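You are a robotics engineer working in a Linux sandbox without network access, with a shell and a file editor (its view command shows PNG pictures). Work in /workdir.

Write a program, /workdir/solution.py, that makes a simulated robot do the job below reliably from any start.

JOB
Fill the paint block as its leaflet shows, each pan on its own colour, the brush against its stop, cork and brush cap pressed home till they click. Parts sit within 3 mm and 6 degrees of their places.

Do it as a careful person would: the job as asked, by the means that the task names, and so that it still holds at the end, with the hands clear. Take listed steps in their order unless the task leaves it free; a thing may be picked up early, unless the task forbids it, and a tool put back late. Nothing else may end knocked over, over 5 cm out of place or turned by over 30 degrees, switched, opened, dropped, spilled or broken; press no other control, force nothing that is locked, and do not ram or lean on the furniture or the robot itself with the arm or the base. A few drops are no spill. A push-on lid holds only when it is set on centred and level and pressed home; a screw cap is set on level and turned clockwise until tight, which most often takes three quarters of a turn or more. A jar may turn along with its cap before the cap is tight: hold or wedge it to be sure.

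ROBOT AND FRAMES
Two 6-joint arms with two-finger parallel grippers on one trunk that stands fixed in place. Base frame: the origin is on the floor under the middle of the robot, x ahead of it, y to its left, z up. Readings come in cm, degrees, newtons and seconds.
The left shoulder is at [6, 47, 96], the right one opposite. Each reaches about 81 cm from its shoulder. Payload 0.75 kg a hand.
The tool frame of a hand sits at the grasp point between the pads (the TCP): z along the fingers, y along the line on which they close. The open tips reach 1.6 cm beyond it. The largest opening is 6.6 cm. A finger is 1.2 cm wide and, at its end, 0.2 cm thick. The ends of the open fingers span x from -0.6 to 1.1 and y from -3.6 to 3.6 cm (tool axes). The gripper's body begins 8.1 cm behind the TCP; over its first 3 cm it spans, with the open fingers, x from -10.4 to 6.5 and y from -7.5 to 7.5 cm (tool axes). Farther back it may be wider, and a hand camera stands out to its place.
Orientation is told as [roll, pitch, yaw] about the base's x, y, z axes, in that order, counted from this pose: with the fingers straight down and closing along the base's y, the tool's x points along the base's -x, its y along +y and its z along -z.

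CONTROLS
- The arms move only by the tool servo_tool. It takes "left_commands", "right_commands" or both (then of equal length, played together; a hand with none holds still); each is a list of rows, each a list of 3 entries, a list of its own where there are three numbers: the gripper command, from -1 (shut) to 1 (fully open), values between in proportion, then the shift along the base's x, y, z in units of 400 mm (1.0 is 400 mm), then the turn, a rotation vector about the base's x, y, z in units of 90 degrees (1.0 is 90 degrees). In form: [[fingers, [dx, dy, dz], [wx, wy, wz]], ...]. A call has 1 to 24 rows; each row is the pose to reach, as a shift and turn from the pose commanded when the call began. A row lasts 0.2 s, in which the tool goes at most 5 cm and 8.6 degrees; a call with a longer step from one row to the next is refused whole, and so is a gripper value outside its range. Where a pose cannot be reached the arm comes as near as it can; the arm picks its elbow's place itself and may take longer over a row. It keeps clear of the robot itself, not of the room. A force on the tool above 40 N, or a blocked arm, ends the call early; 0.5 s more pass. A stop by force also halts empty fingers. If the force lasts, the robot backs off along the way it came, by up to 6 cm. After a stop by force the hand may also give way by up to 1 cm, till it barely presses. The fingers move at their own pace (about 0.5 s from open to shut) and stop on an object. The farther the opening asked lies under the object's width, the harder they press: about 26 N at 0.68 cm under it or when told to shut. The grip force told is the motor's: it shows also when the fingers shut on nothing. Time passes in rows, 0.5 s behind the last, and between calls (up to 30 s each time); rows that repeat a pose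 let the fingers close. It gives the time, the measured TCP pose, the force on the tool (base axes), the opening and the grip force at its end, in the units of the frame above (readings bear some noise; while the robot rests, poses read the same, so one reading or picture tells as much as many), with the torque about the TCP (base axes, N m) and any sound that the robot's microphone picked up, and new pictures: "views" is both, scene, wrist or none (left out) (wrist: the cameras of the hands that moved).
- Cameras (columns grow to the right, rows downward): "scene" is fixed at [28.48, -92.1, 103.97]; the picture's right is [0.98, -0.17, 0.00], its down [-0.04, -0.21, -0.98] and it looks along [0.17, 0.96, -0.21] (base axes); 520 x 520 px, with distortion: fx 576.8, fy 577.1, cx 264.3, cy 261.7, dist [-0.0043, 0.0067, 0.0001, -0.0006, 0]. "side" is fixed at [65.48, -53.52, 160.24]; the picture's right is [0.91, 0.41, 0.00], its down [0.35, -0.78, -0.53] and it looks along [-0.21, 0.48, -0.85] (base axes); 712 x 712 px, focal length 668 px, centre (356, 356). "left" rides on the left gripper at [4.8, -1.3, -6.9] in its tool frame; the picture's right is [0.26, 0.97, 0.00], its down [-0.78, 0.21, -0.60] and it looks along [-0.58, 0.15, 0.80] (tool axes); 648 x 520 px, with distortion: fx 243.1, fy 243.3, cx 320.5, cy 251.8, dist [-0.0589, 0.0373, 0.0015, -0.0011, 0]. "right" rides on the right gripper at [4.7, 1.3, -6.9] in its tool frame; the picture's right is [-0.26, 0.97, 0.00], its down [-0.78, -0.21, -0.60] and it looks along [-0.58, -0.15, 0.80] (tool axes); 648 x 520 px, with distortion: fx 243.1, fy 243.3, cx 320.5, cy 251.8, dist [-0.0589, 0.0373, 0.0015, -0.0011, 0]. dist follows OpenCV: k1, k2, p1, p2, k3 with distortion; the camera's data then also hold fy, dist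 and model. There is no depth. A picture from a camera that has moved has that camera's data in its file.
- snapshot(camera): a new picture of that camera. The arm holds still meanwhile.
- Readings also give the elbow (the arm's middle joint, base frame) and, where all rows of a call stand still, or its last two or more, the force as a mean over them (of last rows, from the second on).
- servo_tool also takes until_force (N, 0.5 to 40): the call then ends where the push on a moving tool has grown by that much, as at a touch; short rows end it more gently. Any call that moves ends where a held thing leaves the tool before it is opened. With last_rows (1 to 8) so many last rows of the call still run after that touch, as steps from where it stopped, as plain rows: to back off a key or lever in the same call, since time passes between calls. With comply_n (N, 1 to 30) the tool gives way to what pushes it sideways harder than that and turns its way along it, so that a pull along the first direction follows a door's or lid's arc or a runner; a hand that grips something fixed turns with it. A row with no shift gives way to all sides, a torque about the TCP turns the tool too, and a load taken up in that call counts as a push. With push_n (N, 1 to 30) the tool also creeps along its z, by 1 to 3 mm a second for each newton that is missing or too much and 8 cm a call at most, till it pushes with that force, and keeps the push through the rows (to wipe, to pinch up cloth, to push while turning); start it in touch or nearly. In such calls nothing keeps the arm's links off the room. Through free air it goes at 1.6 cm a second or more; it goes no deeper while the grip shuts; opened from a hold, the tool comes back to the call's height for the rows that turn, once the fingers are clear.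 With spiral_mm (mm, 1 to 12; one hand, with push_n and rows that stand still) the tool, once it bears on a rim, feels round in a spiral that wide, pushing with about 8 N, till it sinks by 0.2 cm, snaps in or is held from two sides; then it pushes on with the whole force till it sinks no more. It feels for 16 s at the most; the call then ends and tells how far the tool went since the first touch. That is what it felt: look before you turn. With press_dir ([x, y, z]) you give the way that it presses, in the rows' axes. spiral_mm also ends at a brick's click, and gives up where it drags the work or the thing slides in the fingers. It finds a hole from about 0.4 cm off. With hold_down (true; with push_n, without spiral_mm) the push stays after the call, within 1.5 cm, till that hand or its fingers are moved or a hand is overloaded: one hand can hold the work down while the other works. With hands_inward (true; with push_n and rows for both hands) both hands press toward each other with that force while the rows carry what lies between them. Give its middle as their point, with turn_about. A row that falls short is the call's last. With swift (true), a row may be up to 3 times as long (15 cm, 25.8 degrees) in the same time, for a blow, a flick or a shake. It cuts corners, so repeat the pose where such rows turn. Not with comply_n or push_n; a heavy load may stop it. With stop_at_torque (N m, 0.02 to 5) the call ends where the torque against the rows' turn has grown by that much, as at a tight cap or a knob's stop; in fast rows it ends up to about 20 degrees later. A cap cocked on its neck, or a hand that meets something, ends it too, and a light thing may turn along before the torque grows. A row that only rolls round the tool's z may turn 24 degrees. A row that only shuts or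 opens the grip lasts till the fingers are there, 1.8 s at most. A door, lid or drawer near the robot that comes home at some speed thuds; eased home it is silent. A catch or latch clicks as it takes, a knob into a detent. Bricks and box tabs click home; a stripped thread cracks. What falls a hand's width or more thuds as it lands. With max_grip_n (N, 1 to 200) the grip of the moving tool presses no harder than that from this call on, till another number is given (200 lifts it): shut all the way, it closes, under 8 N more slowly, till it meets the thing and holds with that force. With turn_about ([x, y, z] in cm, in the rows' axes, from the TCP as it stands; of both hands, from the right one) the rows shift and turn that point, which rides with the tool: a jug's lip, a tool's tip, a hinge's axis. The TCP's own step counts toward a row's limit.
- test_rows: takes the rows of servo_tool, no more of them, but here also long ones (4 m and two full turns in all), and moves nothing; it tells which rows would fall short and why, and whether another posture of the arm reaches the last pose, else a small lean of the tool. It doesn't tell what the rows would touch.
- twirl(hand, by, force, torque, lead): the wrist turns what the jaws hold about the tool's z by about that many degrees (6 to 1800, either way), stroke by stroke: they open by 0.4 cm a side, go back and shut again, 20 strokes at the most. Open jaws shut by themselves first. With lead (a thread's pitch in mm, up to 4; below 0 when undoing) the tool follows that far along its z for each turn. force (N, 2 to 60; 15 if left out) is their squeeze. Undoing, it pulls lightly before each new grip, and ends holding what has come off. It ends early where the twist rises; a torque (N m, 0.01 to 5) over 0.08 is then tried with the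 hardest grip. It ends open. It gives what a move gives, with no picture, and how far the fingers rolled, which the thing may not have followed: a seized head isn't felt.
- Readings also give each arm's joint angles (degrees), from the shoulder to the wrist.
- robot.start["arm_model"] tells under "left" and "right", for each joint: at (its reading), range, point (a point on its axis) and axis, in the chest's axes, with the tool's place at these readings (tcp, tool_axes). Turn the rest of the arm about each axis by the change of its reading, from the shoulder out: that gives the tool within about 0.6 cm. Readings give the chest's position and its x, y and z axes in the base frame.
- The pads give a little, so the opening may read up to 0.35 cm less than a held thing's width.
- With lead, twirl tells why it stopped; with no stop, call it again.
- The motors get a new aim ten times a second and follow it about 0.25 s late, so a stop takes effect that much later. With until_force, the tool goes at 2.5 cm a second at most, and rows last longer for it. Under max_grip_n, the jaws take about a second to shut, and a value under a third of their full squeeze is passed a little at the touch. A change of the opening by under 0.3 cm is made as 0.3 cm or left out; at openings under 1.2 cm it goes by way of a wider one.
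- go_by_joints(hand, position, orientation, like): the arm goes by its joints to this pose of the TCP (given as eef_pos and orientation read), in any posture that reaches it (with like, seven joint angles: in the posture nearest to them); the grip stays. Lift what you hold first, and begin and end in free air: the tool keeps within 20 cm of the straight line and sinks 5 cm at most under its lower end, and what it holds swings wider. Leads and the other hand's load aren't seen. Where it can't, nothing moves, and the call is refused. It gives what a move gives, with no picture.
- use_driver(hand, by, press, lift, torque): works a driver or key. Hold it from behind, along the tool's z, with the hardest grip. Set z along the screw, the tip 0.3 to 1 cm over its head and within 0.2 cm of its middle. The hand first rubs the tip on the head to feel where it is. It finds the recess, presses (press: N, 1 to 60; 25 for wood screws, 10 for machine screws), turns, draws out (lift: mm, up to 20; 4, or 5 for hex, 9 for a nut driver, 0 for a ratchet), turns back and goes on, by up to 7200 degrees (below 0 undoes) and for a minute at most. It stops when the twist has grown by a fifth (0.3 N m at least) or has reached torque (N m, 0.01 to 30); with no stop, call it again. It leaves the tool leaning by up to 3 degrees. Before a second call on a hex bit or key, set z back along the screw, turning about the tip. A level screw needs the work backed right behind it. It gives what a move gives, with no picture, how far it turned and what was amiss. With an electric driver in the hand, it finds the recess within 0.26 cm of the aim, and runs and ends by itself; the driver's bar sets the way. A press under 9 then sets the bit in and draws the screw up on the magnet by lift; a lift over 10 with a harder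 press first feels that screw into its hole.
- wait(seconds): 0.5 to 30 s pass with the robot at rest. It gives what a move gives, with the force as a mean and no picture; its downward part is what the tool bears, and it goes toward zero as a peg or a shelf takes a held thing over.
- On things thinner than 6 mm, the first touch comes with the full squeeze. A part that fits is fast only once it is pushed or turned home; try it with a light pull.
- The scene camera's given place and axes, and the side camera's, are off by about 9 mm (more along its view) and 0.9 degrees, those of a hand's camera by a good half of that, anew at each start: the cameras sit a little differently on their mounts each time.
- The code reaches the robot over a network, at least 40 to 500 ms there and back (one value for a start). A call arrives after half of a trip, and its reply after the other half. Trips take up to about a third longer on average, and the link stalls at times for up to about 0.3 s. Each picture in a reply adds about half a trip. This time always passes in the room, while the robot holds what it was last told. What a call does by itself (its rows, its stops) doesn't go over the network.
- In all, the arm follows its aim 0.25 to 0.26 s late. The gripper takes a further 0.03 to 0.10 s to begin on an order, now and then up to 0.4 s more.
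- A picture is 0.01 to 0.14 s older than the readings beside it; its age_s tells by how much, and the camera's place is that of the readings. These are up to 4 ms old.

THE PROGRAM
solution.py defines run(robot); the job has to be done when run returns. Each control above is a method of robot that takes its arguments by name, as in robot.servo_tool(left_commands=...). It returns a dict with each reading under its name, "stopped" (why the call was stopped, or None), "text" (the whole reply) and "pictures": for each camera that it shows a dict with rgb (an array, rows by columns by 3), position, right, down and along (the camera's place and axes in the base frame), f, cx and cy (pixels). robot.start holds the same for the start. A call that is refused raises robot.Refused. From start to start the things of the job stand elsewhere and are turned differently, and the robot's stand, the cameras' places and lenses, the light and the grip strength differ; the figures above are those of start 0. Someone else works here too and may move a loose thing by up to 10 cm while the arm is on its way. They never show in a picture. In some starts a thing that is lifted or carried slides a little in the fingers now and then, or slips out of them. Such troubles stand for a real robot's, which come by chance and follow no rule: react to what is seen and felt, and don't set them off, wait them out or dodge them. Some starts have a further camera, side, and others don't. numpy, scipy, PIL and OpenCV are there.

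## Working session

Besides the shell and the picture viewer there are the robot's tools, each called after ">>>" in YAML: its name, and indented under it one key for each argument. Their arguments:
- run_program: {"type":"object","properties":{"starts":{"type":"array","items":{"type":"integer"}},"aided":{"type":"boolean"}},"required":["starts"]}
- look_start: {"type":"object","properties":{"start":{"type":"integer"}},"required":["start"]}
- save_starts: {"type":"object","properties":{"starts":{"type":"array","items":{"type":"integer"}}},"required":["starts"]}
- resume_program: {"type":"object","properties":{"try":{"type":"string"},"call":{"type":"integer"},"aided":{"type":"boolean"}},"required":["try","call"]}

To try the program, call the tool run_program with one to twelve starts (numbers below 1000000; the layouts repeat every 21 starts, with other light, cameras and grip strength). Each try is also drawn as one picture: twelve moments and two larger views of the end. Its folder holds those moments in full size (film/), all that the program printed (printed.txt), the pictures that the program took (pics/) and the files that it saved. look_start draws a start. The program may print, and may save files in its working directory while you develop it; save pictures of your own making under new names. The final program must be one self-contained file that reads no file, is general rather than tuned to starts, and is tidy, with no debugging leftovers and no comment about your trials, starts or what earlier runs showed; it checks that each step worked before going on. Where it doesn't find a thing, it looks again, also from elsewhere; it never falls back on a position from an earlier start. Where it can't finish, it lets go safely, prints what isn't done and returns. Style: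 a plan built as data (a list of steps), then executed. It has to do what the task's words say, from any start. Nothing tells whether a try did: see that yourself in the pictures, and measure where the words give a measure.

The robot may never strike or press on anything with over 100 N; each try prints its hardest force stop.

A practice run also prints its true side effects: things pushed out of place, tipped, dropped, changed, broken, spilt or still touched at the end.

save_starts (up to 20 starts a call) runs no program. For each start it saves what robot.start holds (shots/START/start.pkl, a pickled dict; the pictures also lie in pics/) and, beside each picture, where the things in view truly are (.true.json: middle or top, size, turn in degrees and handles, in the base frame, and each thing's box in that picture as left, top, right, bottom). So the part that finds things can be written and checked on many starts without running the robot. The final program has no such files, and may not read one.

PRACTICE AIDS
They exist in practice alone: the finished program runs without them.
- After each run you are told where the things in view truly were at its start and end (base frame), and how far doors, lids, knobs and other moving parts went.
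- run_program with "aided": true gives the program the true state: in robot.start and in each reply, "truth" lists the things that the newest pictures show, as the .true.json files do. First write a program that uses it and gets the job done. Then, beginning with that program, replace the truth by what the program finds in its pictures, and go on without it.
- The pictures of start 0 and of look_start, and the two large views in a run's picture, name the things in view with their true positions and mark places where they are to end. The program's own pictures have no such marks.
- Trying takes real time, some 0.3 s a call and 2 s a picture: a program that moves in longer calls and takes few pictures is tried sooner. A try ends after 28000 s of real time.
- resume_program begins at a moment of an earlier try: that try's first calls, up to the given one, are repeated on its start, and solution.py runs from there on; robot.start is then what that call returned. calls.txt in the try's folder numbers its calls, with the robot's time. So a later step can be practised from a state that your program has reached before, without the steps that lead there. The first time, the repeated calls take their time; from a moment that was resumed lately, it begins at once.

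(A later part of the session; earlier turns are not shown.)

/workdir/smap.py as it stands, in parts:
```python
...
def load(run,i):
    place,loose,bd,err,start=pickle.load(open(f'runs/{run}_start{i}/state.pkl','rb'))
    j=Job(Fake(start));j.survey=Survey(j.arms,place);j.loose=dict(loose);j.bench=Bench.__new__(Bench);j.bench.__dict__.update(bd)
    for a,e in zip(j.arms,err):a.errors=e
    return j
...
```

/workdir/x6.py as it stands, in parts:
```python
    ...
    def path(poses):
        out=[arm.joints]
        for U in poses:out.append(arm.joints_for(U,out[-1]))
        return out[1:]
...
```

```bash
cd /workdir && cat mont.py; python - <<'E'
import glob,json,os
import numpy as np
for f in sorted(glob.glob('runs/039_start154/pics/*_right.json')):
    n=int(os.path.basename(f)[:3])
    if n>255 and n<350:
        d=json.load(open(f));print(n,np.round(d['position'],1),np.round(d['along'],2))
E
cat src/h_scene.py
```

```text
import sys,cv2,numpy as np
def mont(ims,cols,out,scale=1):
    ims=[cv2.resize(i,None,fx=scale,fy=scale,interpolation=cv2.INTER_CUBIC if scale>1 else cv2.INTER_AREA) if scale!=1 else i for i in ims]
    h=max(i.shape[0] for i in ims);w=max(i.shape[1] for i in ims)
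    ims=[cv2.copyMakeBorder(i,0,h-i.shape[0],0,w-i.shape[1],cv2.BORDER_CONSTANT) for i in ims]
    while len(ims)%cols: ims.append(np.zeros_like(ims[0]))
    cv2.imwrite(out,np.vstack([np.hstack(ims[j:j+cols]) for j in range(0,len(ims),cols)]))
if __name__=='__main__':
    out=sys.argv[1];cols=int(sys.argv[2]);sc=float(sys.argv[3])
    ims=[]
    for f in sys.argv[4:]:
        im=cv2.imread(f);cv2.putText(im,f.split('/')[-1][:-4],(5,20),0,.6,(0,0,255),2);ims.append(im)
    mont(ims,cols,out,sc)
264 [46.  -8.9 91.5] [ 0.64  0.38 -0.67]
265 [ 41.5 -32.4  85.5] [-0.06  0.78 -0.62]
269 [38.6 -5.6 84.6] [ 0.12  0.77 -0.63]
277 [38.6 -4.7 86.6] [ 0.13  0.76 -0.64]
279 [ 41.  -26.8  82.3] [ 0.89 -0.3  -0.33]
280 [ 49.6 -27.5  86.2] [ 0.52 -0.25 -0.81]
285 [41.9 -0.9 87.2] [-0.16 -0.58 -0.8 ]
288 [37.9 -6.9 96.5] [ 0.64  0.51 -0.57]
289 [ 42.8 -11.3 100.2] [ 0.29  0.77 -0.57]
290 [ 34.   -2.3 100.3] [ 0.81  0.12 -0.57]
292 [42.  -0.9 87.4] [-0.16 -0.58 -0.8 ]
294 [38.1 -6.9 96.6] [ 0.64  0.52 -0.57]
295 [ 42.8 -11.3 100.2] [ 0.29  0.77 -0.57]
296 [ 33.9  -2.3 100.3] [ 0.81  0.12 -0.57]
299 [41.9 -1.  87.3] [-0.17 -0.57 -0.8 ]
301 [38.  -6.9 96.6] [ 0.64  0.52 -0.57]
302 [ 42.8 -11.3 100.1] [ 0.29  0.77 -0.56]
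303 [ 33.9  -2.3 100.3] [ 0.81  0.12 -0.57]
305 [38.  -6.8 96.5] [ 0.64  0.51 -0.57]
306 [ 42.8 -11.4 100.2] [ 0.29  0.77 -0.57]
307 [ 33.8  -2.2 100.3] [ 0.81  0.12 -0.57]
308 [ 38.3 -15.2  85.7] [ 0.53  0.27 -0.81]
313 [ 38.2 -15.3  86.3] [ 0.52  0.27 -0.81]
314 [ 38.3 -15.6  86.2] [ 0.52  0.27 -0.81]
319 [41.9 -0.8 87.1] [-0.16 -0.58 -0.8 ]
321 [38.1 -7.  96.5] [ 0.64  0.51 -0.57]
322 [ 42.8 -11.4 100.4] [ 0.29  0.77 -0.56]
323 [ 34.   -2.3 100.4] [ 0.81  0.12 -0.57]
326 [42.  -0.7 87.5] [-0.15 -0.57 -0.81]
328 [38.1 -6.9 96.5] [ 0.64  0.52 -0.57]
329 [ 42.7 -11.2 100.1] [ 0.29  0.77 -0.56]
330 [ 34.   -2.2 100.6] [ 0.81  0.13 -0.57]
332 [41.9 -0.8 87.3] [-0.16 -0.57 -0.81]
334 [38.2 -6.9 96.6] [ 0.65  0.51 -0.57]
335 [ 42.8 -11.4 100.2] [ 0.29  0.77 -0.56]
336 [ 34.   -2.2 100.2] [ 0.81  0.12 -0.57]
339 [38.1 -6.8 97. ] [ 0.64  0.52 -0.56]
340 [ 42.7 -11.3 100.3] [ 0.29  0.77 -0.56]
341 [ 33.9  -2.3 100.3] [ 0.81  0.12 -0.57]
342 [ 38.2 -15.6  85.5] [ 0.52  0.27 -0.81]
346 [ 38.2 -15.3  86.3] [ 0.51  0.27 -0.82]
347 [ 38.2 -15.3  86.4] [ 0.52  0.27 -0.81]
# ---------------------------------------------------------------- keeping track of the table

BLOCK_BODY = box_corners((*-BLOCK_HALF, -BLOCK_HEIGHT), (*BLOCK_HALF, 0))
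BLOCK_TOP = np.array(list(product(np.arange(-8.5, 9), np.arange(-6.5, 7), [0])))

# Where each hand looks over the table from (x, y, lean in degrees), and where it waits.
LOOKOUTS = {"left": [(39, 28, 10), (50, 28, 30), (49, 6, 30), (39, 6, 10)],
            "right": [(39, -36, 10), (50, -36, 30), (49, -10, 30), (39, -10, 10)]}
PARKING = {"left": (30, 36, 92), "right": (30, -36, 92)}
DROOP = {"pot": 2.2, "cap": 1.5}                        # room under the parts that can hang far out of the fingers
PERCHES = {"cap": (0.65, 1.5, 2.25, 3.1), "brush": (2.25, 3.1), CAPPED: (2.25, 3.1)}   # likely heights on the block


class Scene:
    """What is known of the table, and the arms' ways of looking at it and moving over it."""

    def __init__(self, robot):
        self.arms = self.left, self.right = [Arm(robot, side) for side in LOOKOUTS]
        self.survey = self.bench = None
        self.station = None                             # the place that the block has been drawn to
        self.mouth_known = False                        # whether the cap's pose has its ends the right way round
        self.loose = {}                                 # poses of the parts that lie about
        self.lost = {}                                  # last poses of the parts that are not where they were
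        self.seated = set()                             # names of the parts that are home
        self.stuck = set()                              # names of the parts that could not be set aside

    @property
    def block(self):
        return self.survey.block

    def home(self, name):
        return self.block @ HOMES[name]

    def bodies(self, names=SIZES):
        poses = dict({name: self.home(name) for name in self.seated}, **self.loose)
        return [carry(pose, body_points(name)) for name, pose in poses.items() if name in names]

    def relief(self, *without):
        """The heights of all things over the table, leaving out the named ones."""
        if self.bench is None:
            return np.full(MAP.shape[:2], 2 * CLUTTER, np.float32)
        bodies, clutter = self.bodies(set(SIZES) - set(without)), self.bench.clutter
        if "block" not in without:
            bodies += [carry(self.block, body) for body in [BLOCK_BODY] + FITTINGS]
        hemmed_in = set(without) & set(self.loose) & (self.stuck | {"brush"})
        if hemmed_in:
            clutter = clutter & (grown(relief_of(self.bodies(hemmed_in)), 4.0) == 0)
        return np.maximum(np.maximum(self.bench.leaflet, clutter * np.float32(CLUTTER)), relief_of(bodies))

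    def on_block(self, point, margin=0.0):
        return (abs(carry(inv(self.block), point)[:2]) < BLOCK_HALF + margin).all()

    def by_block(self, name, point, margin=0.0):
        """Whether a part at this point lies on the block or, if it is the cap, near enough to lean on it."""
        return self.on_block(point, margin + 2.6 * (name == "cap"))

    # ------------------------------------------------------------ moving

    def park(self, arm):
        if not arm.parked:
            point = np.array(PARKING[arm.side], float)
            self.travel(arm, tool_at(point, arm.bearing(point), 0.15), alone=False)
            arm.parked = True

    def travel(self, arm, goal, alone=True, look=False):
        """Up, across and down to a pose, as low as the things on the way allow. The other arm leaves first."""
        if alone:
            self.park(self.right if arm is self.left else self.left)
        relief, start = grown(self.relief(), 0.8), arm.pose
        if norm(gap(start, goal)[:2]) > 5:
            relief = np.maximum(relief, CLUTTER)
        points = hand_points(arm.reading("grip_width") if arm.part else max(arm.width, arm.reading("grip_width")))
        if arm.part:
            body, down = carry(arm.held, body_points(arm.part)), -goal[2, :3] * DROOP.get(arm.part, 0)
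            points = np.vstack([points, body, body + down])
        final = arm.chain.posture(goal)
        for level in np.arange(min(start[2, 3], goal[2, 3]), TABLE + 26, 0.75):
            ends = [arm.within_reach(shifted(pose, UP * (level - pose[2, 3]))) if level > pose[2, 3] else pose
                    for pose in (start, goal)]
            first, last = arm.joints_for(ends[0], arm.joints), arm.joints_for(ends[1], final)
            first = arm.joints if ends[0] is start else first
            if first is None or last is None:
                continue
            across = np.linspace(first, last, 2 + int(abs(last - first).max() / np.radians(1.2)))
            if headroom(relief, np.array([arm.pose_at(joints) for joints in across]), points).min() > 0.7:
                up = [] if ends[0] is start else arm.line(ends[0], 1.2) + [first]
                down = [] if ends[1] is goal else [last] + arm.line(goal, 1.2, last)
                steps = np.ceil((abs(last - first) / np.radians([3.5, 4, 6, 7, 7, 7])).max())
                ease = np.linspace(0, 1, int(steps) + 3)[1:, None]
                across = list(first + (last - first) * (ease + 3 * ease ** 2 - 2 * ease ** 3) / 2)
                return arm.follow(up + across + down, rest=2 if look else 1, look=look)
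        raise Trouble(f"the {arm.side} arm has no free way there")

    def view_from(self, arm, point, distance, lean=15, swerve=0):
        """Goes to where the hand's camera sees a point from about this far and this side, and takes a picture."""
        ways = list(product(range(0, 55, 5), range(-45, 46, 15), distance + np.arange(0, 17, 4)))
        tools = np.array([tool_at(point, arm.bearing(point) + np.radians(side), np.radians(pitch))
                          @ frame(origin=(-1, 0, -back)) for pitch, side, back in ways])
        costs = abs(np.array(ways) - (lean, swerve, distance)) @ (1, 0.5, 10)
        best = cheapest(arm, tools, costs, grown(self.relief(), 1.0) + 1, OPEN)[1]
        if best is None:
            raise Trouble(f"the {arm.side} hand can't get a look there")
        self.travel(arm, tools[best], look=True)
        return hand_view(arm)

    def nearest_arm(self, point):
        return min(self.arms, key=lambda arm: norm(point - arm.chain.shoulder))

    # ------------------------------------------------------------ looking

    def overview(self, arm, shift=(0, 0, 0)):
        """Pictures of the arm's half of the table."""
        views = []
        arm.width = arm.width if arm.part else OPEN
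        for x, y, lean in LOOKOUTS[arm.side]:
            tools = (tool_at(np.add((x, y, TABLE + 14.5), shift), 0, pitch) for pitch in np.radians(range(lean, 60, 2)))
            self.travel(arm, next(tool for tool in tools if arm.spare(tool) > 0), look=True)
            if arm.mount is arm.drawn_mount:
                mount, share = find_mount(arm, View(arm.reply["pictures"][arm.side]))
                arm.mount = mount if share > 0.7 else arm.mount
            views.append(hand_view(arm))
        arm.cloth = commonest_colour(views)
        return views

    def look_over(self):
        """Finds the block, learns the arms' errors from it, finds the parts and maps the table."""
        if self.loose or self.lost or self.seated:
            return
        for arm in self.arms:
            arm.errors = np.zeros_like(arm.errors)
        views = self.overview(self.left) + self.overview(self.right)
        found = search_block(views)
        if found is None:
            views += self.overview(self.right, (-4, 8, 2)) + self.overview(self.left, (-4, -8, 2))
            found = search_block(views)
        if found is None:
            raise Trouble("the block is not in sight")
        self.survey = Survey(self.arms, place_of(found[0].pose @ found[1].pose))
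        self.survey.update(*found)
        for view in views:
            if view is not found[0]:
                self.learn_from(view)
        self.map_table(views)
        for arm in (self.right, self.left):
            for distance, lean, swerve in ((15, 10, 0), (11, 30, 30), (10, 10, -30), (12, 30, -15)):
                views.append(self.view_from(arm, self.block[:3, 3], distance, lean, swerve))
                if not self.learn_from(views[-1]):
                    raise Trouble("the block has moved")
        self.map_table(views)
        self.loose = find_parts(views, PARTS, lambda name, point: not self.on_block(point))
        self.lost = {name: None for name in PARTS if name not in self.loose}
        self.map_table(views)

    def look_again(self):
        """Finds the parts on the table and maps it anew."""
        if self.loose and not any(arm.part for arm in self.arms):
            views = self.overview(self.left) + self.overview(self.right)
            for name in [name for name, pose in self.loose.items() if not self.on_block(pose[:3, 3])]:
                self.lose(name)
            self.recognise(views)
            self.map_table(views)

    def learn_from(self, view):
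        """Corrects the arm's errors by the block in a picture. Tells whether the block shows there."""
        settle(view)
        fit = fit_block(view, self.block, slack=2.0)
        if fit.share < 0.85:
            place = np.r_[spot_block(view)[:2], self.survey.place[2]]
            if norm(place - self.survey.place) < 8:
                fit = fit_block(view, block_at(place), slack=2.0)
        if fit.share > 0.85 and fit.sought > 160 and not self.survey.update(view, fit):
            raise Trouble("the block has moved")
        return fit.loose_share > 0.8

    def map_table(self, views):
        for view in views:
            settle(view)
            read_colours(view)
        self.bench = Bench(views, [carry(self.block, BLOCK_BODY)] + self.bodies(set(PARTS) - {"brush"}))

    def hiding(self, view):
        """A mask of the parts that may hide some of the block."""
        arm, bodies = view.arm, self.bodies({"pot", "cork", *RODS} & self.seated)
        bodies += [carry(pose, body_points(name, 0.4)) for name, pose in self.loose.items()
                   if self.on_block(pose[:3, 3])]
        if arm.part:
            bodies.append(carry(view.tool @ arm.held, body_points(arm.part, 0.3)))
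        return view.cover([carry(inv(view.pose), body) for body in bodies])

    def track_block(self, view, slack=1.0):
        """Follows the block in a picture. Gives its pose as seen from there, or None if it doesn't show."""
        fit = fit_block(view, self.block, self.seated, self.hiding(view), slack)
        if fit.sought < 45 * slack ** 2 or fit.loose_share < 0.7 or tilt(view.pose @ fit.pose) > 0.12:
            return None
        if not (self.survey.update(view, fit, 0.3 * slack ** 2) or self.survey.update(view, fit, 3.0)):
            return None
        expected, spread = inv(view.pose) @ self.block, np.diag([0.25] * 3 + [0.012] * 3) ** 2
        return view.pose @ nudged(expected, spread @ inv(spread + 4 * fit.covariance) @ gap(expected, fit.pose))

    def find_block(self, arm):
        """Looks for the block around where it was, then all over the table."""
        def pictures():
            for distance, swerve in ((15, 0), (19, 30), (19, -30)):
                yield [self.view_from(arm, self.block[:3, 3], distance, 20, swerve)]
            for each in self.arms:
                yield self.overview(each)

        for views in pictures():
            if self.track_block(views[0], slack=2.0) is not None:
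                return
            found = search_block(views, self.seated)
            if found:
                self.survey.place = place_of(found[0].pose @ found[1].pose)
                self.survey.loosen(3.0)
                if self.survey.update(*found):
                    return
        raise Trouble("the block is not in sight")

    def look(self, arm):
        """Takes in the picture of the arm's last reply: where the block is, and whether any part has gone."""
        view = hand_view(arm)
        view.block = self.track_block(view)
        read_colours(view)
        pixels = view.pixels(carry(self.block, BLOCK_TOP))
        if view.block is None and sample(view.bare, pixels)[view.clear(pixels)].sum() > 12:
            raise Trouble("the block has moved")
        for name, pose in list(self.loose.items()):
            if shows(view, name, pose) and not self.on_block(pose[:3, 3], 3.0):
                image = view.cover([carry(inv(view.pose) @ pose, body_points(name, 0.3))], 0) > view.hidden
                if view.bare[image].mean() > 0.9:
                    self.lose(name)
        return view

    def lose(self, name):
        self.lost[name] = self.loose.pop(name)

    def unseat(self, name):
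        self.seated.remove(name)
        self.loose[name] = self.home(name)

    def taken(self, name, point):
        """Whether what lies at this point must be something else than a lost part."""
        last, others = self.lost[name], [*self.loose.values(), *map(self.home, self.seated)]
        foreign = last is not None and norm(point[:2] - last[:2, 3]) > 13 and self.bench.clutter[cells(point)]
        occupied = any(norm(point[:2] - pose[:2, 3]) < 2 for pose in others)
        return foreign or occupied or self.bench.leaflet[cells(point)] > 2

    def fit_on_block(self, view, name, pose):
        """A part fitted as it lies on the block. The cap may lean on its edge or lie in the dish."""
        if name != "cap":
            return fit_seated(view, name, pose)
        floor = relief_of([carry(self.block, BLOCK_BODY)] + self.bodies(set(SIZES) - set(RODS)))
        floor[norm(MAP - self.home("dish")[:3, 3], axis=-1) < 2.1] = DISH_FLOOR
        return fit_perched(view, pose, floor)

    def find_on_block(self, views, name):
        """The pose of a lost part that has come to lie on the block or against it, or None."""
        def near(pose):
            return pose is not None and self.by_block(name, pose[:3, 3], 1.0)

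        def apart(pose, other):
            x, y, z = carry(inv(self.home(other)), pose[:3, 3])
            return norm((max(x - 2.8, 0) if other in BRUSHES else x, y, z)) > 0.9

        def agreement(fit):
            others = [self.fit_on_block(view, name, fit.world) for view in views if shows(view, name, fit.world)]
            return np.mean([fit.merit] + [other.merit - norm(gap(fit.world, other.world)[:3]) for other in others])

        fits = []
        for view in views:
            poses = [pose for height in PERCHES.get(name, (1.1, 2.2)) for pose in spot_part(view, name, TABLE + height)]
            fits += [self.fit_on_block(view, name, pose) for pose in [self.lost[name]] + poses if near(pose)]
        fits = [fit for fit in fits if min(fit.shown, fit.loose_share) > 0.8 and fit.merit > 0.45
                and near(fit.world) and all(apart(fit.world, other) for other in self.seated)]
        return max(fits, key=agreement).world if fits else None

    def recognise(self, views):
        """Looks for the lost parts in these pictures."""
        def vacant(name, point):
            return not (self.by_block(name, point) or self.taken(name, point))

        for view in views:
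            read_colours(view)
        found = find_parts(views, list(self.lost), vacant)
        for name in list(self.lost):
            pose = found[name] if name in found else self.find_on_block(views, name)
            doubtful = name == "cap" or name in found and name not in BRUSHES
            if pose is None or doubtful and fallen(views, name, self.floor_under(pose[:3, 3])) is not None:
                continue
            self.loose[name] = pose
            self.mouth_known &= name != "cap"
            del self.lost[name]

    def floor_under(self, point):
        return np.r_[point[:2], TABLE + BLOCK_HEIGHT * self.on_block(point)]

    def find_fallen(self, views, name):
        """The pose of a lost part that has fallen over or on end, as two closer pictures show it; else None."""
        points = [self.floor_under(pose[:3, 3]) for view in views for colour in outer_colours(name)
                  for pose in spot_part(view, name, TABLE + 2.1 * (name == "cap"), colour)]
        fits = [fit_resting(views, name, point) for k, point in enumerate(points)
                if all(norm(point - other) > 1.5 for other in points[:k])]
        fits = [(merit, middle(name, pose)) for merit, pose in fits if merit > 0.5]
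        points = [point for _, point in sorted(fits, key=lambda fit: -fit[0]) if not self.taken(name, point)]
        if not points:
            return None
        arm, close = self.nearest_arm(points[0]), []
        arm.width = OPEN
        for swerve in (-45, 45):
            self.view_from(arm, points[0], 8, 25, swerve)
            close.append(self.look(arm))
        self.recognise(close)
        return fallen(close, name, self.floor_under(points[0])) if name in self.lost else None

    def search(self):
        """Looks for lost parts around where they were, then all over the table.

        Gives the name and the pose of one that has fallen over, or None when all are found.
        """
        def pictures():
            for pose in [pose for pose in self.lost.values() if pose is not None]:
                arm = self.nearest_arm(pose[:3, 3])
                arm.width = OPEN
                yield [self.view_from(arm, pose[:3, 3] + along(arm.bearing(pose[:3, 3])) * ahead, 15, lean)
                       for ahead, lean in ((2, 25), (-4, 5))]
            for shift in ((0, 0, 0), (-5, 7, -3)):
                for arm in sorted(self.arms, key=lambda arm: arm.parked):
                    yield self.overview(arm, shift)

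        for views in pictures() if self.lost else ():
            self.recognise(views)
            for name in [name for name in self.lost if name not in BRUSHES]:
                pose = self.find_fallen(views, name) if name in self.lost else None
                if pose is not None:
                    return name, pose
            if not self.lost:
                return None
        if self.lost:
            raise Trouble(f"not in sight: {', '.join(self.lost)}")
```

```bash
cd /workdir && p=runs/039_start154/pics; python mont.py my/m.png 2 1 $p/285_right.png $p/319_right.png $p/277_right.png $p/288_right.png; cat src/c_vision.py; cat smap.py sv.py
```

```text
# ---------------------------------------------------------------- pictures and edge fitting

class View:
    """A picture with its lens, its camera's pose and a mask of what is hidden in it."""

    def __init__(self, data):
        self.rgb = np.asarray(data["rgb"], np.float32)
        self.smooth = cv2.GaussianBlur(self.rgb, (0, 0), 0.7)
        self.focal = np.array([data["f"], data.get("fy", data["f"])])
        self.centre = np.array([data["cx"], data["cy"]])
        self.dist = np.array(data.get("dist", np.zeros(5)), float)
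        self.pose = frame(upright(np.array([data["right"], data["down"], data["along"]]).T), data["position"])
        self.hidden = np.zeros(self.rgb.shape[:2], np.uint8)
        self.keenness = 0.8                             # how many pixels an edge may lie off its true place

    def tints(self):
        """The same view with light and shade taken out."""
        view = copy.copy(self)
        view.rgb, view.smooth = [1500 * (image + 5) / (image + 5).sum(-1, keepdims=True)
                                 for image in (self.rgb, self.smooth)]
        view.keenness = 1.3
        return view

    def project(self, points):
        """Pixels of points given in the camera's frame."""
        xy = np.clip(points[..., :2] / np.maximum(points[..., 2:], 0.3), -2.5, 2.5)
        x, y = xy[..., 0], xy[..., 1]
        k1, k2, p1, p2, k3 = self.dist
        r2 = x * x + y * y
        radial = 1 + r2 * (k1 + r2 * (k2 + r2 * k3))
        bent = np.stack([x * radial + 2 * p1 * x * y + p2 * (r2 + 2 * x * x),
                         y * radial + 2 * p2 * x * y + p1 * (r2 + 2 * y * y)], -1)
        return bent * self.focal + self.centre

    def pixels(self, world_points):
        return self.project(carry(inv(self.pose), world_points))

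    def clear(self, pixels, mask=None):
        """Which pixels lie inside the picture and are not hidden."""
        height, width = self.hidden.shape
        u, v = np.rint(pixels[..., 0]).astype(int), np.rint(pixels[..., 1]).astype(int)
        inside = (u > 2) & (u < width - 3) & (v > 2) & (v < height - 3)
        hidden = self.hidden if mask is None else self.hidden | mask
        return inside & (hidden[np.clip(v, 0, height - 1), np.clip(u, 0, width - 1)] == 0)

    def cover(self, hulls, margin=3):
        """A mask of the convex bodies whose corners are given in the camera's frame."""
        mask = np.zeros_like(self.hidden)
        for points in hulls:
            if (points[:, 2] > 0.5).any():
                outline = cv2.convexHull(np.rint(self.project(points)).astype(np.int32))
                cv2.fillConvexPoly(mask, outline, 1)
        return cv2.dilate(mask, np.ones((2 * margin + 1,) * 2, np.uint8))

    def from_above(self, low, high, height, step):
        """The plane at `height` as a map (rows along x, columns along y), and where it was seen."""
        x, y = np.meshgrid(np.arange(low[0], high[0], step), np.arange(low[1], high[1], step), indexing="ij")
        pixels = self.pixels(np.stack([x, y, np.full(x.shape, height)], -1))
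        return sample(self.smooth, pixels), self.clear(pixels)


def sample(image, pixels):
    grid = pixels.astype(np.float32).reshape(len(pixels), -1, 2)
    values = cv2.remap(image, grid, None, cv2.INTER_LINEAR, borderMode=cv2.BORDER_REPLICATE)
    return values.reshape(pixels.shape[:-1] + image.shape[2:])


# An edge table has one row for each point on a body's outline: the point, the outline's direction,
# a direction across it, and the way the colour changes going across (zeros where any change will do).

def edges(points, tangents, across, change):
    return np.hstack([np.broadcast_to(part, np.shape(points))
                      for part in (points, tangents, across, unit(change))])


def circle_edges(centre, radius, change, count=32, across=None):
    out = ring(count)
    return edges(centre + radius * out, np.cross(UP, out), out if across is None else across, change)


def line_edges(start, end, across, change, count):
    share = (np.arange(count)[:, None] + 0.5) / count
    start, end = np.asarray(start, float), np.asarray(end, float)
    return edges(start + (end - start) * share, unit(end - start), across, change)


def drawn(view, pose, table):
    """Where an edge table falls in the picture: pixels and normals."""
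    points = carry(pose, table[:, :3])
    pixels = view.project(points)
    tangents = unit(view.project(points + 0.01 * table[:, 3:6] @ pose[:3, :3].T) - pixels)
    across = view.project(points + 0.01 * table[:, 6:9] @ pose[:3, :3].T) - pixels
    normals = np.c_[-tangents[:, 1], tangents[:, 0]]
    return pixels, normals * np.where((normals * across).sum(1) < 0, -1, 1)[:, None]


def strength(slopes, change):
    """How well colour slopes (..., point, rgb) agree with the expected changes."""
    return np.where(change.any(1), (slopes * change).sum(-1), norm(slopes, axis=-1))


def find_edges(view, pixels, normals, change, reach):
    """The offset along each normal of the best edge within reach, and whether there is one."""
    offsets = np.arange(-reach - 1, reach + 1.01, 0.5)
    profile = sample(view.smooth, pixels + normals * offsets[:, None, None])
    slope = strength(profile[2:] - profile[:-2], change)
    middle = offsets[2:-2, None]
    peaks = (slope[1:-1] >= slope[:-2]) & (slope[1:-1] > slope[2:]) & (slope[1:-1] > 6)
    merit = peaks * np.minimum(slope[1:-1], 40) * np.exp(-(middle / reach) ** 2)
    best, each = merit.argmax(0), np.arange(len(pixels))
    before, peak, after = slope[best, each], slope[best + 1, each], slope[best + 2, each]
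    between = 0.25 * (before - after) / np.minimum(before - 2 * peak + after, -1e-6)
    return middle[best, 0] + np.clip(between, -0.5, 0.5), peaks[best, each]


def best_of(view, poses, table, mask=None, blur=1.5):
    """The pose (camera's frame) among `poses` at which the picture shows the edges best."""
    image = cv2.GaussianBlur(view.rgb, (0, 0), blur)
    normals = drawn(view, poses[len(poses) // 2], table)[1]
    pixels = view.project(table[:, :3] @ poses[:, :3, :3].transpose(0, 2, 1) + poses[:, None, :3, 3])
    slopes = sample(image, pixels + blur * normals) - sample(image, pixels - blur * normals)
    merit = np.clip(strength(slopes, table[:, 9:]), -15, 45) - 5
    return poses[(merit * view.clear(pixels, mask)).sum(1).argmax()]


class Fit:
    """A body's pose in a camera's frame, fitted to the edges of a picture.

    `outline` gives the edge table for an eye at a point of the body's frame. `spread` has a column
    for each way in which the body may lie off `expected`, as long as its usual amount.
    """

    def __init__(self, view, outline, expected, spread, reaches, start=None, mask=None):
        self.pose = expected if start is None else start
        self.covariance = spread @ spread.T
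        self.sought, self.shown = 0, 0.0                # the outline's points in view, as a number and a share
        self.share = self.loose_share = 0.0             # the share of those with an edge right on them, or near
        amounts = np.linalg.lstsq(spread, gap(expected, self.pose), rcond=None)[0]
        for reach in reaches:
            table = outline(inv(self.pose)[:3, 3])
            pixels, normals = drawn(view, self.pose, table)
            shown = view.clear(pixels, mask)
            if shown.sum() < 10:
                self.share = self.loose_share = 0.0
                return
            self.sought, self.shown = shown.sum(), shown.mean()
            table, pixels, normals = table[shown], pixels[shown], normals[shown]
            offsets, found = find_edges(view, pixels, normals, table[:, 9:], reach)
            marks = pixels + normals * offsets[:, None]

            def misses(a):
                pose = nudged(expected, spread @ a)
                return ((view.project(carry(pose, table[:, :3])) - marks) * normals).sum(1)

            for _ in range(3):
                miss = misses(amounts)
                slopes = np.array([(misses(amounts + 0.01 * e) - miss) / 0.01 for e in np.eye(len(amounts))])
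                noise = 0.2 * reach
                weights = found / (noise ** 2 + miss ** 2) / 2
                normal = (slopes * weights) @ slopes.T + np.eye(len(amounts))
                amounts = amounts - np.linalg.solve(normal, (slopes * weights) @ miss + amounts)
            self.pose = nudged(expected, spread @ amounts)
            self.share, self.loose_share = [np.mean(found & (abs(misses(amounts)) < k * view.keenness)) for k in (1, 2)]
            self.covariance = spread @ inv(normal) @ spread.T


def spread_of(axes, shifts, turns):
    """Freedom to shift along and turn about the columns of `axes` (cm and degrees)."""
    spread = np.zeros((6, 6))
    spread[:3, :3] = axes * shifts
    spread[3:, 3:] = axes * np.radians(turns)
    return spread


def swept(pose, axes, reaches, steps):
    """The pose shifted over a grid along the columns of `axes`."""
    lines = [np.arange(-np.ceil(r / s), np.ceil(r / s) + 1) * s for r, s in zip(reaches, steps)]
    shifts = np.stack(np.meshgrid(*lines), -1).reshape(-1, len(lines)) @ axes.T
    poses = np.tile(pose, (len(shifts), 1, 1))
    poses[:, :3, 3] += shifts
    return poses


# ---------------------------------------------------------------- outlines

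BRIGHTER = np.ones(3)
GREENER = np.array([0.0, 1.0, -0.15])
YELLOWER = np.array([0.0, 1.0, -0.35])
ANY = np.zeros(3)
BLEED = 0.0035                                          # the angle by which a bright ground eats into a dark rod's tint


def finger_corners(opening):
    """For each finger: a point up its back, the two corners of its tip, a point up its far edge."""
    corners = np.array([[1.26, 1.12, -0.84], [0.76, 0.06, 1.66], [-0.24, 0.01, 1.56], [-1.62, 0.38, -2.44]])
    return [(corners + (0, opening / 2, 0)) * (1, side, 1) for side in (-1, 1)]


def finger_outline(opening):
    table = []
    for side, (back, near, far, edge) in zip((-1, 1), finger_corners(opening)):
        table += [line_edges(back, near + 0.08 * (back - near), (1, 0, 1), BRIGHTER, 20),
                  line_edges(near + 0.15 * (far - near), far + 0.15 * (near - far), (0, -side, 1), BRIGHTER, 10),
                  line_edges(far + 0.05 * (edge - far), edge, (-1, -side, 0), BRIGHTER, 20)]
    return np.vstack(table)


def block_outline(eye, filled=()):
    """The block's top, with its empty wells and the low parts that sit in the others."""
    corners = np.array([[-1, -1, 0], [1, -1, 0], [1, 1, 0], [-1, 1, 0]]) * np.r_[BLOCK_HALF, 0]
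    table = [line_edges(a, b, np.cross(b - a, UP), (-1, -0.3, 0.2), 40)
             for a, b in zip(corners, np.roll(corners, -1, 0))]
    for name, (x, y, radius) in WELLS.items():
        centre, foot = np.array([x, y, 0]), HOMES[name][:3, 3]
        if name in filled:
            if name != "pot":
                table.append(round_outline(name, eye - foot)[:40 if name in PAINT else 48:2] + np.r_[foot, [0] * 9])
            continue
        rim = circle_edges(centre, radius - 0.015, BRIGHTER, int(20 * radius))
        table.append(rim[((eye - rim[:, :3]) * rim[:, 6:9]).sum(1) < 0])
        if name in PAINT:
            spot = circle_edges(centre - 0.68 * UP, 0.97, 0.9 * WOOD - PAINT[name], 16)
            exits = spot[:, :3] + (eye - spot[:, :3]) * 0.68 / (eye[2] + 0.68)
            table.append(spot[norm(exits - centre, axis=1) < radius - 0.2])
    return np.vstack(table)


def facing(table, eye, least):
    """The rows of a ring of edges where the wall faces the eye (or, for `least` below 0, away from it)."""
    lean = (unit(table[:, :3] * (1, 1, 0)) * unit(eye - table[:, :3])).sum(1)
    return table[lean > least] if least > 0 else table[lean < -least]


def round_outline(name, eye, sunk=False):
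    """The edges of a round part, in a frame at the middle of its foot."""
    if name in PAINT:
        paint = WHITE - PAINT[name]
        table = [circle_edges(1.6 * UP, 1.265, paint, 40),
                 facing(circle_edges(1.6 * UP, 1.405, (-0.5, -0.5, -0.6), 32), eye, -0.05),
                 facing(circle_edges(1.42 * UP, 1.4, paint, 32, UP), eye, 0.25)]
        if not sunk:
            table.append(facing(circle_edges(0.75 * UP, 1.4, -paint, 48, UP), eye, 0.25))
    elif name == "dish":
        table = [circle_edges(1.8 * UP, 2.09, BRIGHTER, 48), circle_edges(1.8 * UP, 2.4, -BRIGHTER, 48)]
    elif name == "pot":
        table = [circle_edges(4.2 * UP, 1.7, BRIGHTER, 64),
                 facing(circle_edges(4.2 * UP, 2.0, ANY, 24), eye, -0.05)]
    else:
        table = [facing(circle_edges(2.2 * UP, 1.99, ANY, 64), eye, -0.02),
                 facing(circle_edges(2.2 * UP, 1.99, -BRIGHTER, 32), eye, 0.2),
                 facing(circle_edges(1.1 * UP, 1.99, ANY, 48, UP), eye, 0.2)]
    return np.vstack(table)


def flank_edges(profile, eye, change, density=3):
    """The two sides of a body turned about x from a profile of (x, radius) points."""
    towards, table = unit(eye * (0, 1, 1)), []
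    profile = [(x, radius - BLEED * norm(eye - x * AHEAD)) for x, radius in profile]
    for (x0, r0), (x1, r1) in zip(profile[:-1], profile[1:]):
        slope = (r1 - r0) / (x1 - x0)
        cosine = (r0 + slope * (eye[0] - x0)) / norm(eye[1:])
        for side in (-1, 1) if abs(cosine) < 1 else ():
            out = cosine * towards + side * np.sqrt(1 - cosine ** 2) * np.cross(AHEAD, towards)
            table.append(line_edges(x0 * AHEAD + r0 * out, x1 * AHEAD + r1 * out, out - slope * AHEAD,
                                    change, int(np.ceil(density * np.hypot(x1 - x0, r1 - r0)))))
    return np.vstack(table + [np.zeros((0, 12))])


def hoop_edges(x, radius, eye, change, count, side=1):
    """The half of a hoop about x that is turned to the eye (side 1) or away from it (side -1)."""
    towards, angles = side * unit(eye * (0, 1, 1)), np.linspace(-1, 1, count)[:, None]
    out = np.cos(angles) * towards + np.sin(angles) * np.cross(AHEAD, towards)
    return edges(x * AHEAD + radius * out, np.cross(AHEAD, out), AHEAD, change)


def dome_edges(x, radius, eye, change, end):
    """The outline of a half ball at x that closes the end (1 or -1) of a rod."""
    sight, radius = unit(eye - x * AHEAD), radius - BLEED * norm(eye - x * AHEAD)
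    side, angles = unit(np.cross(AHEAD, sight)), np.linspace(-1.2, 1.2, 10)[:, None]
    out = np.cos(angles) * end * np.cross(sight, side) + np.sin(angles) * side
    return edges(x * AHEAD + radius * out, np.cross(sight, out), out, change)


# Rods are fitted to tints. There the handle and the cap are greener, and the bristles less green, than all around.

def bristle_outline(eye, density=10):
    return flank_edges([(4.25, 0.42), (4.9, 0.43), (5.5, 0.34), (6.2, 0.12)], eye, GREENER, density)


def brush_outline(eye, capped):
    """The brush, in a frame at its middle with x toward its tip."""
    table = [flank_edges([(-5.65, 0.62), (2.8, 0.67)], eye, -GREENER), dome_edges(-5.8, 0.62, eye, -GREENER, -1)]
    if capped:
        table += [flank_edges([(2.9, 0.64), (6.6, 0.64)], eye, -GREENER), hoop_edges(2.7, 0.65, eye, (1, 0, -1), 10)]
    else:
        table += [bristle_outline(eye, 3), hoop_edges(2.8, 0.5 if eye[0] > 2.8 else 0.65, eye, -GREENER, 8),
                  hoop_edges(4.2, 0.39 if eye[0] > 4.2 else 0.48, eye, (1, -0.5, -0.5), 8)]
    return np.vstack(table)


def cap_outline(eye):
    """The cap, in a frame at its middle with x toward its closed end."""
    table = [flank_edges([(-2.05, 0.65), (1.9, 0.65)], eye, -YELLOWER)] * 2
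    for end, radius in ((-1, 0.62), (1, 0.55)):
        table.append(hoop_edges(2.1 * end, radius, eye, -end * YELLOWER, 10, -1 if end * eye[0] > 2.1 else 1))
    return np.vstack(table)


def part_outline(name, eye):
    if name in BRUSHES:
        return brush_outline(eye, name == CAPPED)
    return cap_outline(eye) if name == "cap" else round_outline(name, eye)
from sv import *
import sys
def load(run,i):
    place,loose,bd,err,start=pickle.load(open(f'runs/{run}_start{i}/state.pkl','rb'))
    j=Job(Fake(start));j.survey=Survey(j.arms,place);j.loose=dict(loose);j.bench=Bench.__new__(Bench);j.bench.__dict__.update(bd)
    for a,e in zip(j.arms,err):a.errors=e
    return j
def draw(j,f='a.png'):
    r=j.relief();im=np.dstack([np.clip(r*60,0,255)]*3).astype(np.uint8);im[j.bench.clutter&(j.bench.leaflet==0)]=(0,0,200);im[(r==0)&j.bench.cloth]=(120,60,0)
    cv2.imwrite(f,cv2.resize(im[::-1,::-1],None,fx=2,fy=2,interpolation=0))
if __name__=='__main__':draw(load(sys.argv[1],int(sys.argv[2])))
from lib import *
class Fake:
    def __init__(s,start):s.start=start
def load(i,run='015'):
    start,LOG,T=pickle.load(open(f'runs/{run}_start{i}/log.pkl','rb'));r=Fake(start)
    return {s:Arm(r,s) for s in('left','right')},LOG,T
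STARTS=[11,14,18,7,8,10,13,26,22,24,36]
if __name__=='__main__':
    A,LOG,T=load(7)
    mont([r['pictures'][s]['rgb'][:,:,::-1].copy() for t,s,r in LOG if t=='survey'],4,'my/g1.png',.6)
def calibrated(i):
    A,LOG,T=load(i);views=[]
    for t,s,r in LOG:
        a=A[s];a.note(r)
        if a.mount is a.drawn_mount:a.mount,_=find_mount(a,View(r['pictures'][s]))
        v=hand_view(a);v.arm=a;v.tag=t;views.append(v)
    v,f=search_block([v for v in views if v.tag=='survey']);S=Survey(list(A.values()),place_of(v.pose@f.pose))
    for v in views:
        v.pose=v.arm.pose_at(v.joints)@v.arm.mount
        f=fit_block(v,S.block,slack=2.)
        if f.share<.85:
            p=spot_block(v);p[2]=S.place[2]
            if norm(p-S.place)<8:f=fit_block(v,block_at(p),slack=2.)
        if f.share>.85 and f.count>150:S.update(v.arm,v,f)
    for v in views:v.pose=v.arm.pose_at(v.joints)@v.arm.mount
    return A,S,views,T
NAMES={**{c:c+' paint pan' for c in PAINT},'dish':'white mixing dish','pot':'teal water pot','cork':'cork stopper','brush':'pocket brush','cap':'brass brush cap'}
def cached(i):
    import os
    f=f'my/cal{i}.pkl'
    if not os.path.exists(f):
        A,S,views,T=calibrated(i)
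        pickle.dump((S.place,[(dict(rgb=v.rgb.astype(np.uint8),f=v.focal[0],fy=v.focal[1],cx=v.centre[0],cy=v.centre[1],dist=v.dist,right=v.pose[:3,0],down=v.pose[:3,1],along=v.pose[:3,2],position=v.pose[:3,3]),v.hidden,v.tag) for v in views],T),open(f,'wb'))
    place,vs,T=pickle.load(open(f,'rb'));views=[]
    for d,h,t in vs:v=View(d);v.hidden=h;v.tag=t;views.append(v)
    return place,views,T
```

View /workdir/my/m.png

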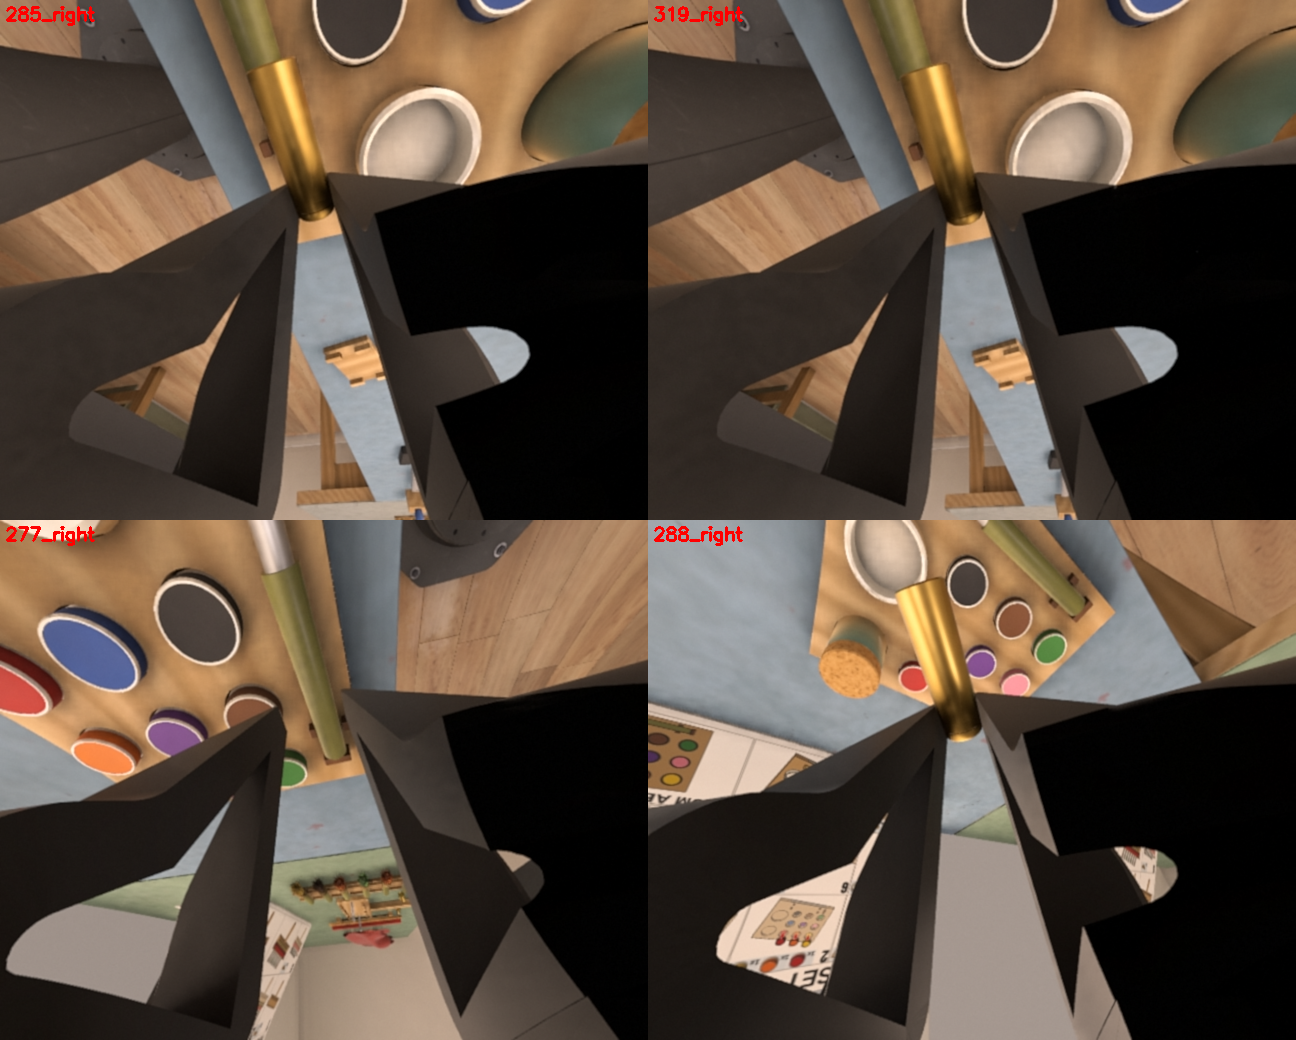

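```bash
cd /workdir && python build.py dev_log.py; cat src/e_sight.py
```

```text
# ---------------------------------------------------------------- seeing with the hands' cameras

# How far an arm's errors usually go; the waist makes up for part of the forearm's roll.
ERROR_SPREAD = np.diag(np.r_[np.radians([0.45, 0.4, 0.4, 3.5, 1.6, 1.8]), [0.12] * 3, np.radians([0.3, 0.3, 0.5]),
                             [0.4, 0.4, 0.2], np.radians([0.4, 0.4, 0.1])])
ERROR_SPREAD[0, 3] = -0.3 * ERROR_SPREAD[3, 3]
UNLIKELY = 150                                          # a squared miss, in usual amounts


def find_mount(arm, view):
    """Fits the place of the hand's camera to the fingers' outline."""
    expected, table = inv(arm.drawn_mount), finger_outline(arm.reading("grip_width"))
    start = best_of(view, swept(expected, np.eye(3), [1.5, 1.5, 2.2], [0.12, 0.12, 0.25]), table)
    fit = Fit(view, lambda eye: table, expected, spread_of(np.eye(3), [0.5, 0.5, 0.7], [0.3] * 3),
              [5, 3, 2, 2], start)
    return inv(fit.pose), fit.share


def settle(view):
    """Sets a hand's picture at its true pose, as far as that is known by now."""
    view.tool = view.arm.pose_at(view.joints)
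    view.pose = view.tool @ view.arm.mount


def hand_view(arm):
    """The picture that came with the arm's last reply, set at its true pose, with the fingers masked."""
    view = View(arm.reply["pictures"][arm.side])
    joints = arm.chain.solve(view.pose @ inv(arm.drawn_mount), arm.joints)
    view.arm, view.joints = arm, arm.joints if joints is None else joints
    settle(view)
    for corners in finger_corners(arm.reading("grip_width")):
        back, near, far, edge = view.project(carry(inv(arm.mount), corners))
        polygon = np.array([near + unit(back - near) * 900, near, far, far + unit(edge - far) * 900])
        cv2.fillPoly(view.hidden, [np.rint(polygon).astype(np.int32)], 1)
    view.hidden = cv2.dilate(view.hidden, np.ones((7, 7), np.uint8))
    return view


class Survey:
    """A Kalman filter over both arms' errors and the block's place (x, y, yaw)."""

    def __init__(self, arms, place):
        self.arms, self.place = arms, np.array(place, float)
        self.covariance = block_diag(*[ERROR_SPREAD @ ERROR_SPREAD.T] * len(arms), np.diag([3, 3, 0.2]) ** 2)

    @property
    def block(self):
        return block_at(self.place)

    def loosen(self, cm):
        """The block may have been shifted by about this much."""
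        self.covariance[-3:, -3:] += np.diag([cm, cm, cm / 8]) ** 2

    def update(self, view, fit, shift=0.0):
        """Takes in a fit of the block, unless it is too far from what was expected; tells which."""
        self.loosen(shift)
        arm = view.arm
        first = 18 * self.arms.index(arm)
        used = np.r_[first:first + 18, -3:0]
        prior = np.concatenate([a.errors for a in self.arms] + [self.place])
        noise = fit.covariance + np.diag([0.01] * 3 + [0.001] * 3) ** 2

        def miss(state):
            camera = arm.pose_at(view.joints, state[first:first + 18]) @ arm.mount
            return gap(fit.pose, inv(camera) @ block_at(state[-3:]))

        state = prior
        for _ in range(3):
            now, slopes = miss(state), np.zeros((6, len(state)))
            slopes[:, used] = np.array([(miss(state + 1e-4 * e) - now) / 1e-4 for e in np.eye(len(state))[used]]).T
            surprise = -now - slopes @ (prior - state)
            weight = inv(slopes @ self.covariance @ slopes.T + noise)
            gain = self.covariance @ slopes.T @ weight
            state = prior + gain @ surprise
        if surprise @ weight @ surprise > UNLIKELY:
            return False
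        self.covariance = self.covariance - gain @ slopes @ self.covariance
        for each, errors in zip(self.arms, state[:-3].reshape(-1, 18)):
            each.errors = errors
        self.place = state[-3:]
        settle(view)
        return True


def block_at(place):
    return flat(place[0], place[1], TABLE + BLOCK_HEIGHT, place[2])
```

>>> run_program:
  starts: [154,157]

```text
start 154: the program ran to its end; ended at 1535 s after 548 calls; force stops 0; side effects: none; picture: runs/040_start154/film.png
truly, at the start (base frame, cm): paint block middle [58.7, -8.3, 75.3], turned -88.0 degrees; yellow paint pan middle [54.1, 14.6, 74.8], turned 52.0 degrees; orange paint pan middle [64.6, 18.4, 74.8], turned -153.0 degrees; red paint pan middle [38.7, 7.5, 74.8], turned -99.0 degrees; pink paint pan middle [58.3, 7.7, 74.8], turned -97.0 degrees; purple paint pan middle [42.4, 25.3, 74.8], turned -36.0 degrees; blue paint pan middle [65.3, 12.3, 74.8], turned -145.0 degrees; green paint pan middle [49.3, 5.8, 74.8], turned 170.0 degrees; brown paint pan middle [41.3, 15.2, 74.8], turned 133.0 degrees; black paint pan middle [46.7, 17.2, 74.8], turned -108.0 degrees; teal water pot middle [45.3, -16.0, 76.1], turned -71.0 degrees; white mixing dish middle [42.2, -4.2, 74.9], turned 63.0 degrees; pocket brush middle [41.1, -26.3, 75.2], turned 16.0 degrees; cork stopper middle [53.8, -42.1, 75.1], turned 69.0 degrees; brass brush cap middle [52.4, -29.2, 74.6], turned -10.0 degrees; brush rest middle [40.7, -24.9, 74.6], turned -74.0 degrees
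truly, at the end (base frame, cm): paint block middle [46.3, 1.0, 75.3], turned -89.0 degrees; yellow paint pan middle [51.9, 8.3, 75.7], turned 66.0 degrees; orange paint pan middle [51.9, 3.9, 75.7], turned -170.0 degrees; red paint pan middle [51.9, -0.5, 75.7], turned -74.0 degrees; pink paint pan middle [47.4, 8.2, 75.7], turned -104.0 degrees; purple paint pan middle [47.4, 3.8, 75.7], turned -41.0 degrees; blue paint pan middle [47.6, -0.6, 75.7], turned -164.0 degrees; green paint pan middle [43.1, 8.2, 75.7], turned 177.0 degrees; brown paint pan middle [43.1, 3.8, 75.7], turned 125.0 degrees; black paint pan middle [43.1, -0.6, 75.7], turned -124.0 degrees; teal water pot middle [51.4, -5.6, 77.0], turned -58.0 degrees; white mixing dish middle [44.9, -5.7, 75.8], turned 59.0 degrees; pocket brush middle [39.7, 1.2, 76.3], turned 1.0 degrees; cork stopper middle [51.4, -5.6, 79.3], turned 110.0 degrees; brass brush cap middle [41.3, -14.2, 74.6], turned -49.0 degrees; iris leaf quill middle [28.2, 44.3, 75.2], turned 0.0 degrees
look over the table: the block has moved
cork the pot: the cork doesn't click home
cork the pot: the cork doesn't click home
cork the pot: the cork doesn't click home
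cork the pot: the cork doesn't click home
lead the cap over the bristles: the cap doesn't come over its place
lead the cap over the bristles: the cap sits badly in the fingers
lead the cap over the bristles: the cap doesn't come over its place
make safe: the right arm stopped: stopped in row 5 (right hand): the held thing left the tool; the commanded pose is now the measured one
lead the cap over the bristles: a hand is not free
lead the cap over the bristles: the cap doesn't come over its place
lead the cap over the bristles: the cap doesn't come over its place
not done: lead the cap over the bristles; not in place: cap

start 157: the program ran to its end; ended at 783 s after 295 calls; force stops 0; side effects: none; picture: runs/040_start157/film.png
truly, at the start (base frame, cm): paint block middle [56.2, -17.0, 75.3], turned -90.0 degrees; yellow paint pan middle [49.1, 1.8, 74.8], turned -93.0 degrees; orange paint pan middle [62.2, 8.1, 74.8], turned -170.0 degrees; red paint pan middle [41.8, -16.4, 74.8], turned -170.0 degrees; pink paint pan middle [62.4, -1.4, 74.8], turned -123.0 degrees; purple paint pan middle [47.8, 15.6, 74.8], turned -140.0 degrees; blue paint pan middle [55.2, 1.6, 74.8], turned -166.0 degrees; green paint pan middle [42.7, -6.2, 74.8], turned 37.0 degrees; brown paint pan middle [44.1, 8.9, 74.8], turned -115.0 degrees; black paint pan middle [56.3, 12.9, 74.8], turned -102.0 degrees; teal water pot middle [52.8, -34.1, 76.1], turned 2.0 degrees; white mixing dish middle [54.3, -42.0, 74.9], turned -128.0 degrees; pocket brush middle [42.2, -26.1, 75.2], turned 16.0 degrees; cork stopper middle [62.8, -32.0, 75.1], turned -25.0 degrees; brass brush cap middle [51.9, -52.3, 74.6], turned 158.0 degrees; brush rest middle [41.9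, -24.6, 74.6], turned -74.0 degrees
truly, at the end (base frame, cm): paint block middle [46.1, -3.2, 75.3], turned -90.0 degrees; yellow paint pan middle [51.6, 4.1, 75.7], turned -90.0 degrees; orange paint pan middle [51.6, -0.3, 75.7], turned 179.0 degrees; red paint pan middle [51.6, -4.8, 75.7], turned -148.0 degrees; pink paint pan middle [47.2, 4.1, 75.7], turned -78.0 degrees; purple paint pan middle [47.2, -0.4, 75.7], turned -132.0 degrees; blue paint pan middle [47.2, -4.8, 75.7], turned -172.0 degrees; green paint pan middle [42.8, 3.9, 75.7], turned 13.0 degrees; brown paint pan middle [42.8, -0.4, 75.7], turned -122.0 degrees; black paint pan middle [42.8, -4.8, 75.7], turned -123.0 degrees; teal water pot middle [51.1, -9.8, 77.0], turned 26.0 degrees; white mixing dish middle [44.4, -9.9, 75.8], turned -76.0 degrees; pocket brush middle [39.3, -2.9, 76.2], turned 0.0 degrees; cork stopper middle [51.1, -9.8, 79.3], turned -1.0 degrees; brass brush cap middle [39.3, -7.7, 76.2], turned 0.0 degrees; iris leaf quill middle [28.2, 34.3, 75.2], turned 0.0 degrees
look over the table: the block has moved
the paint block is filled
```

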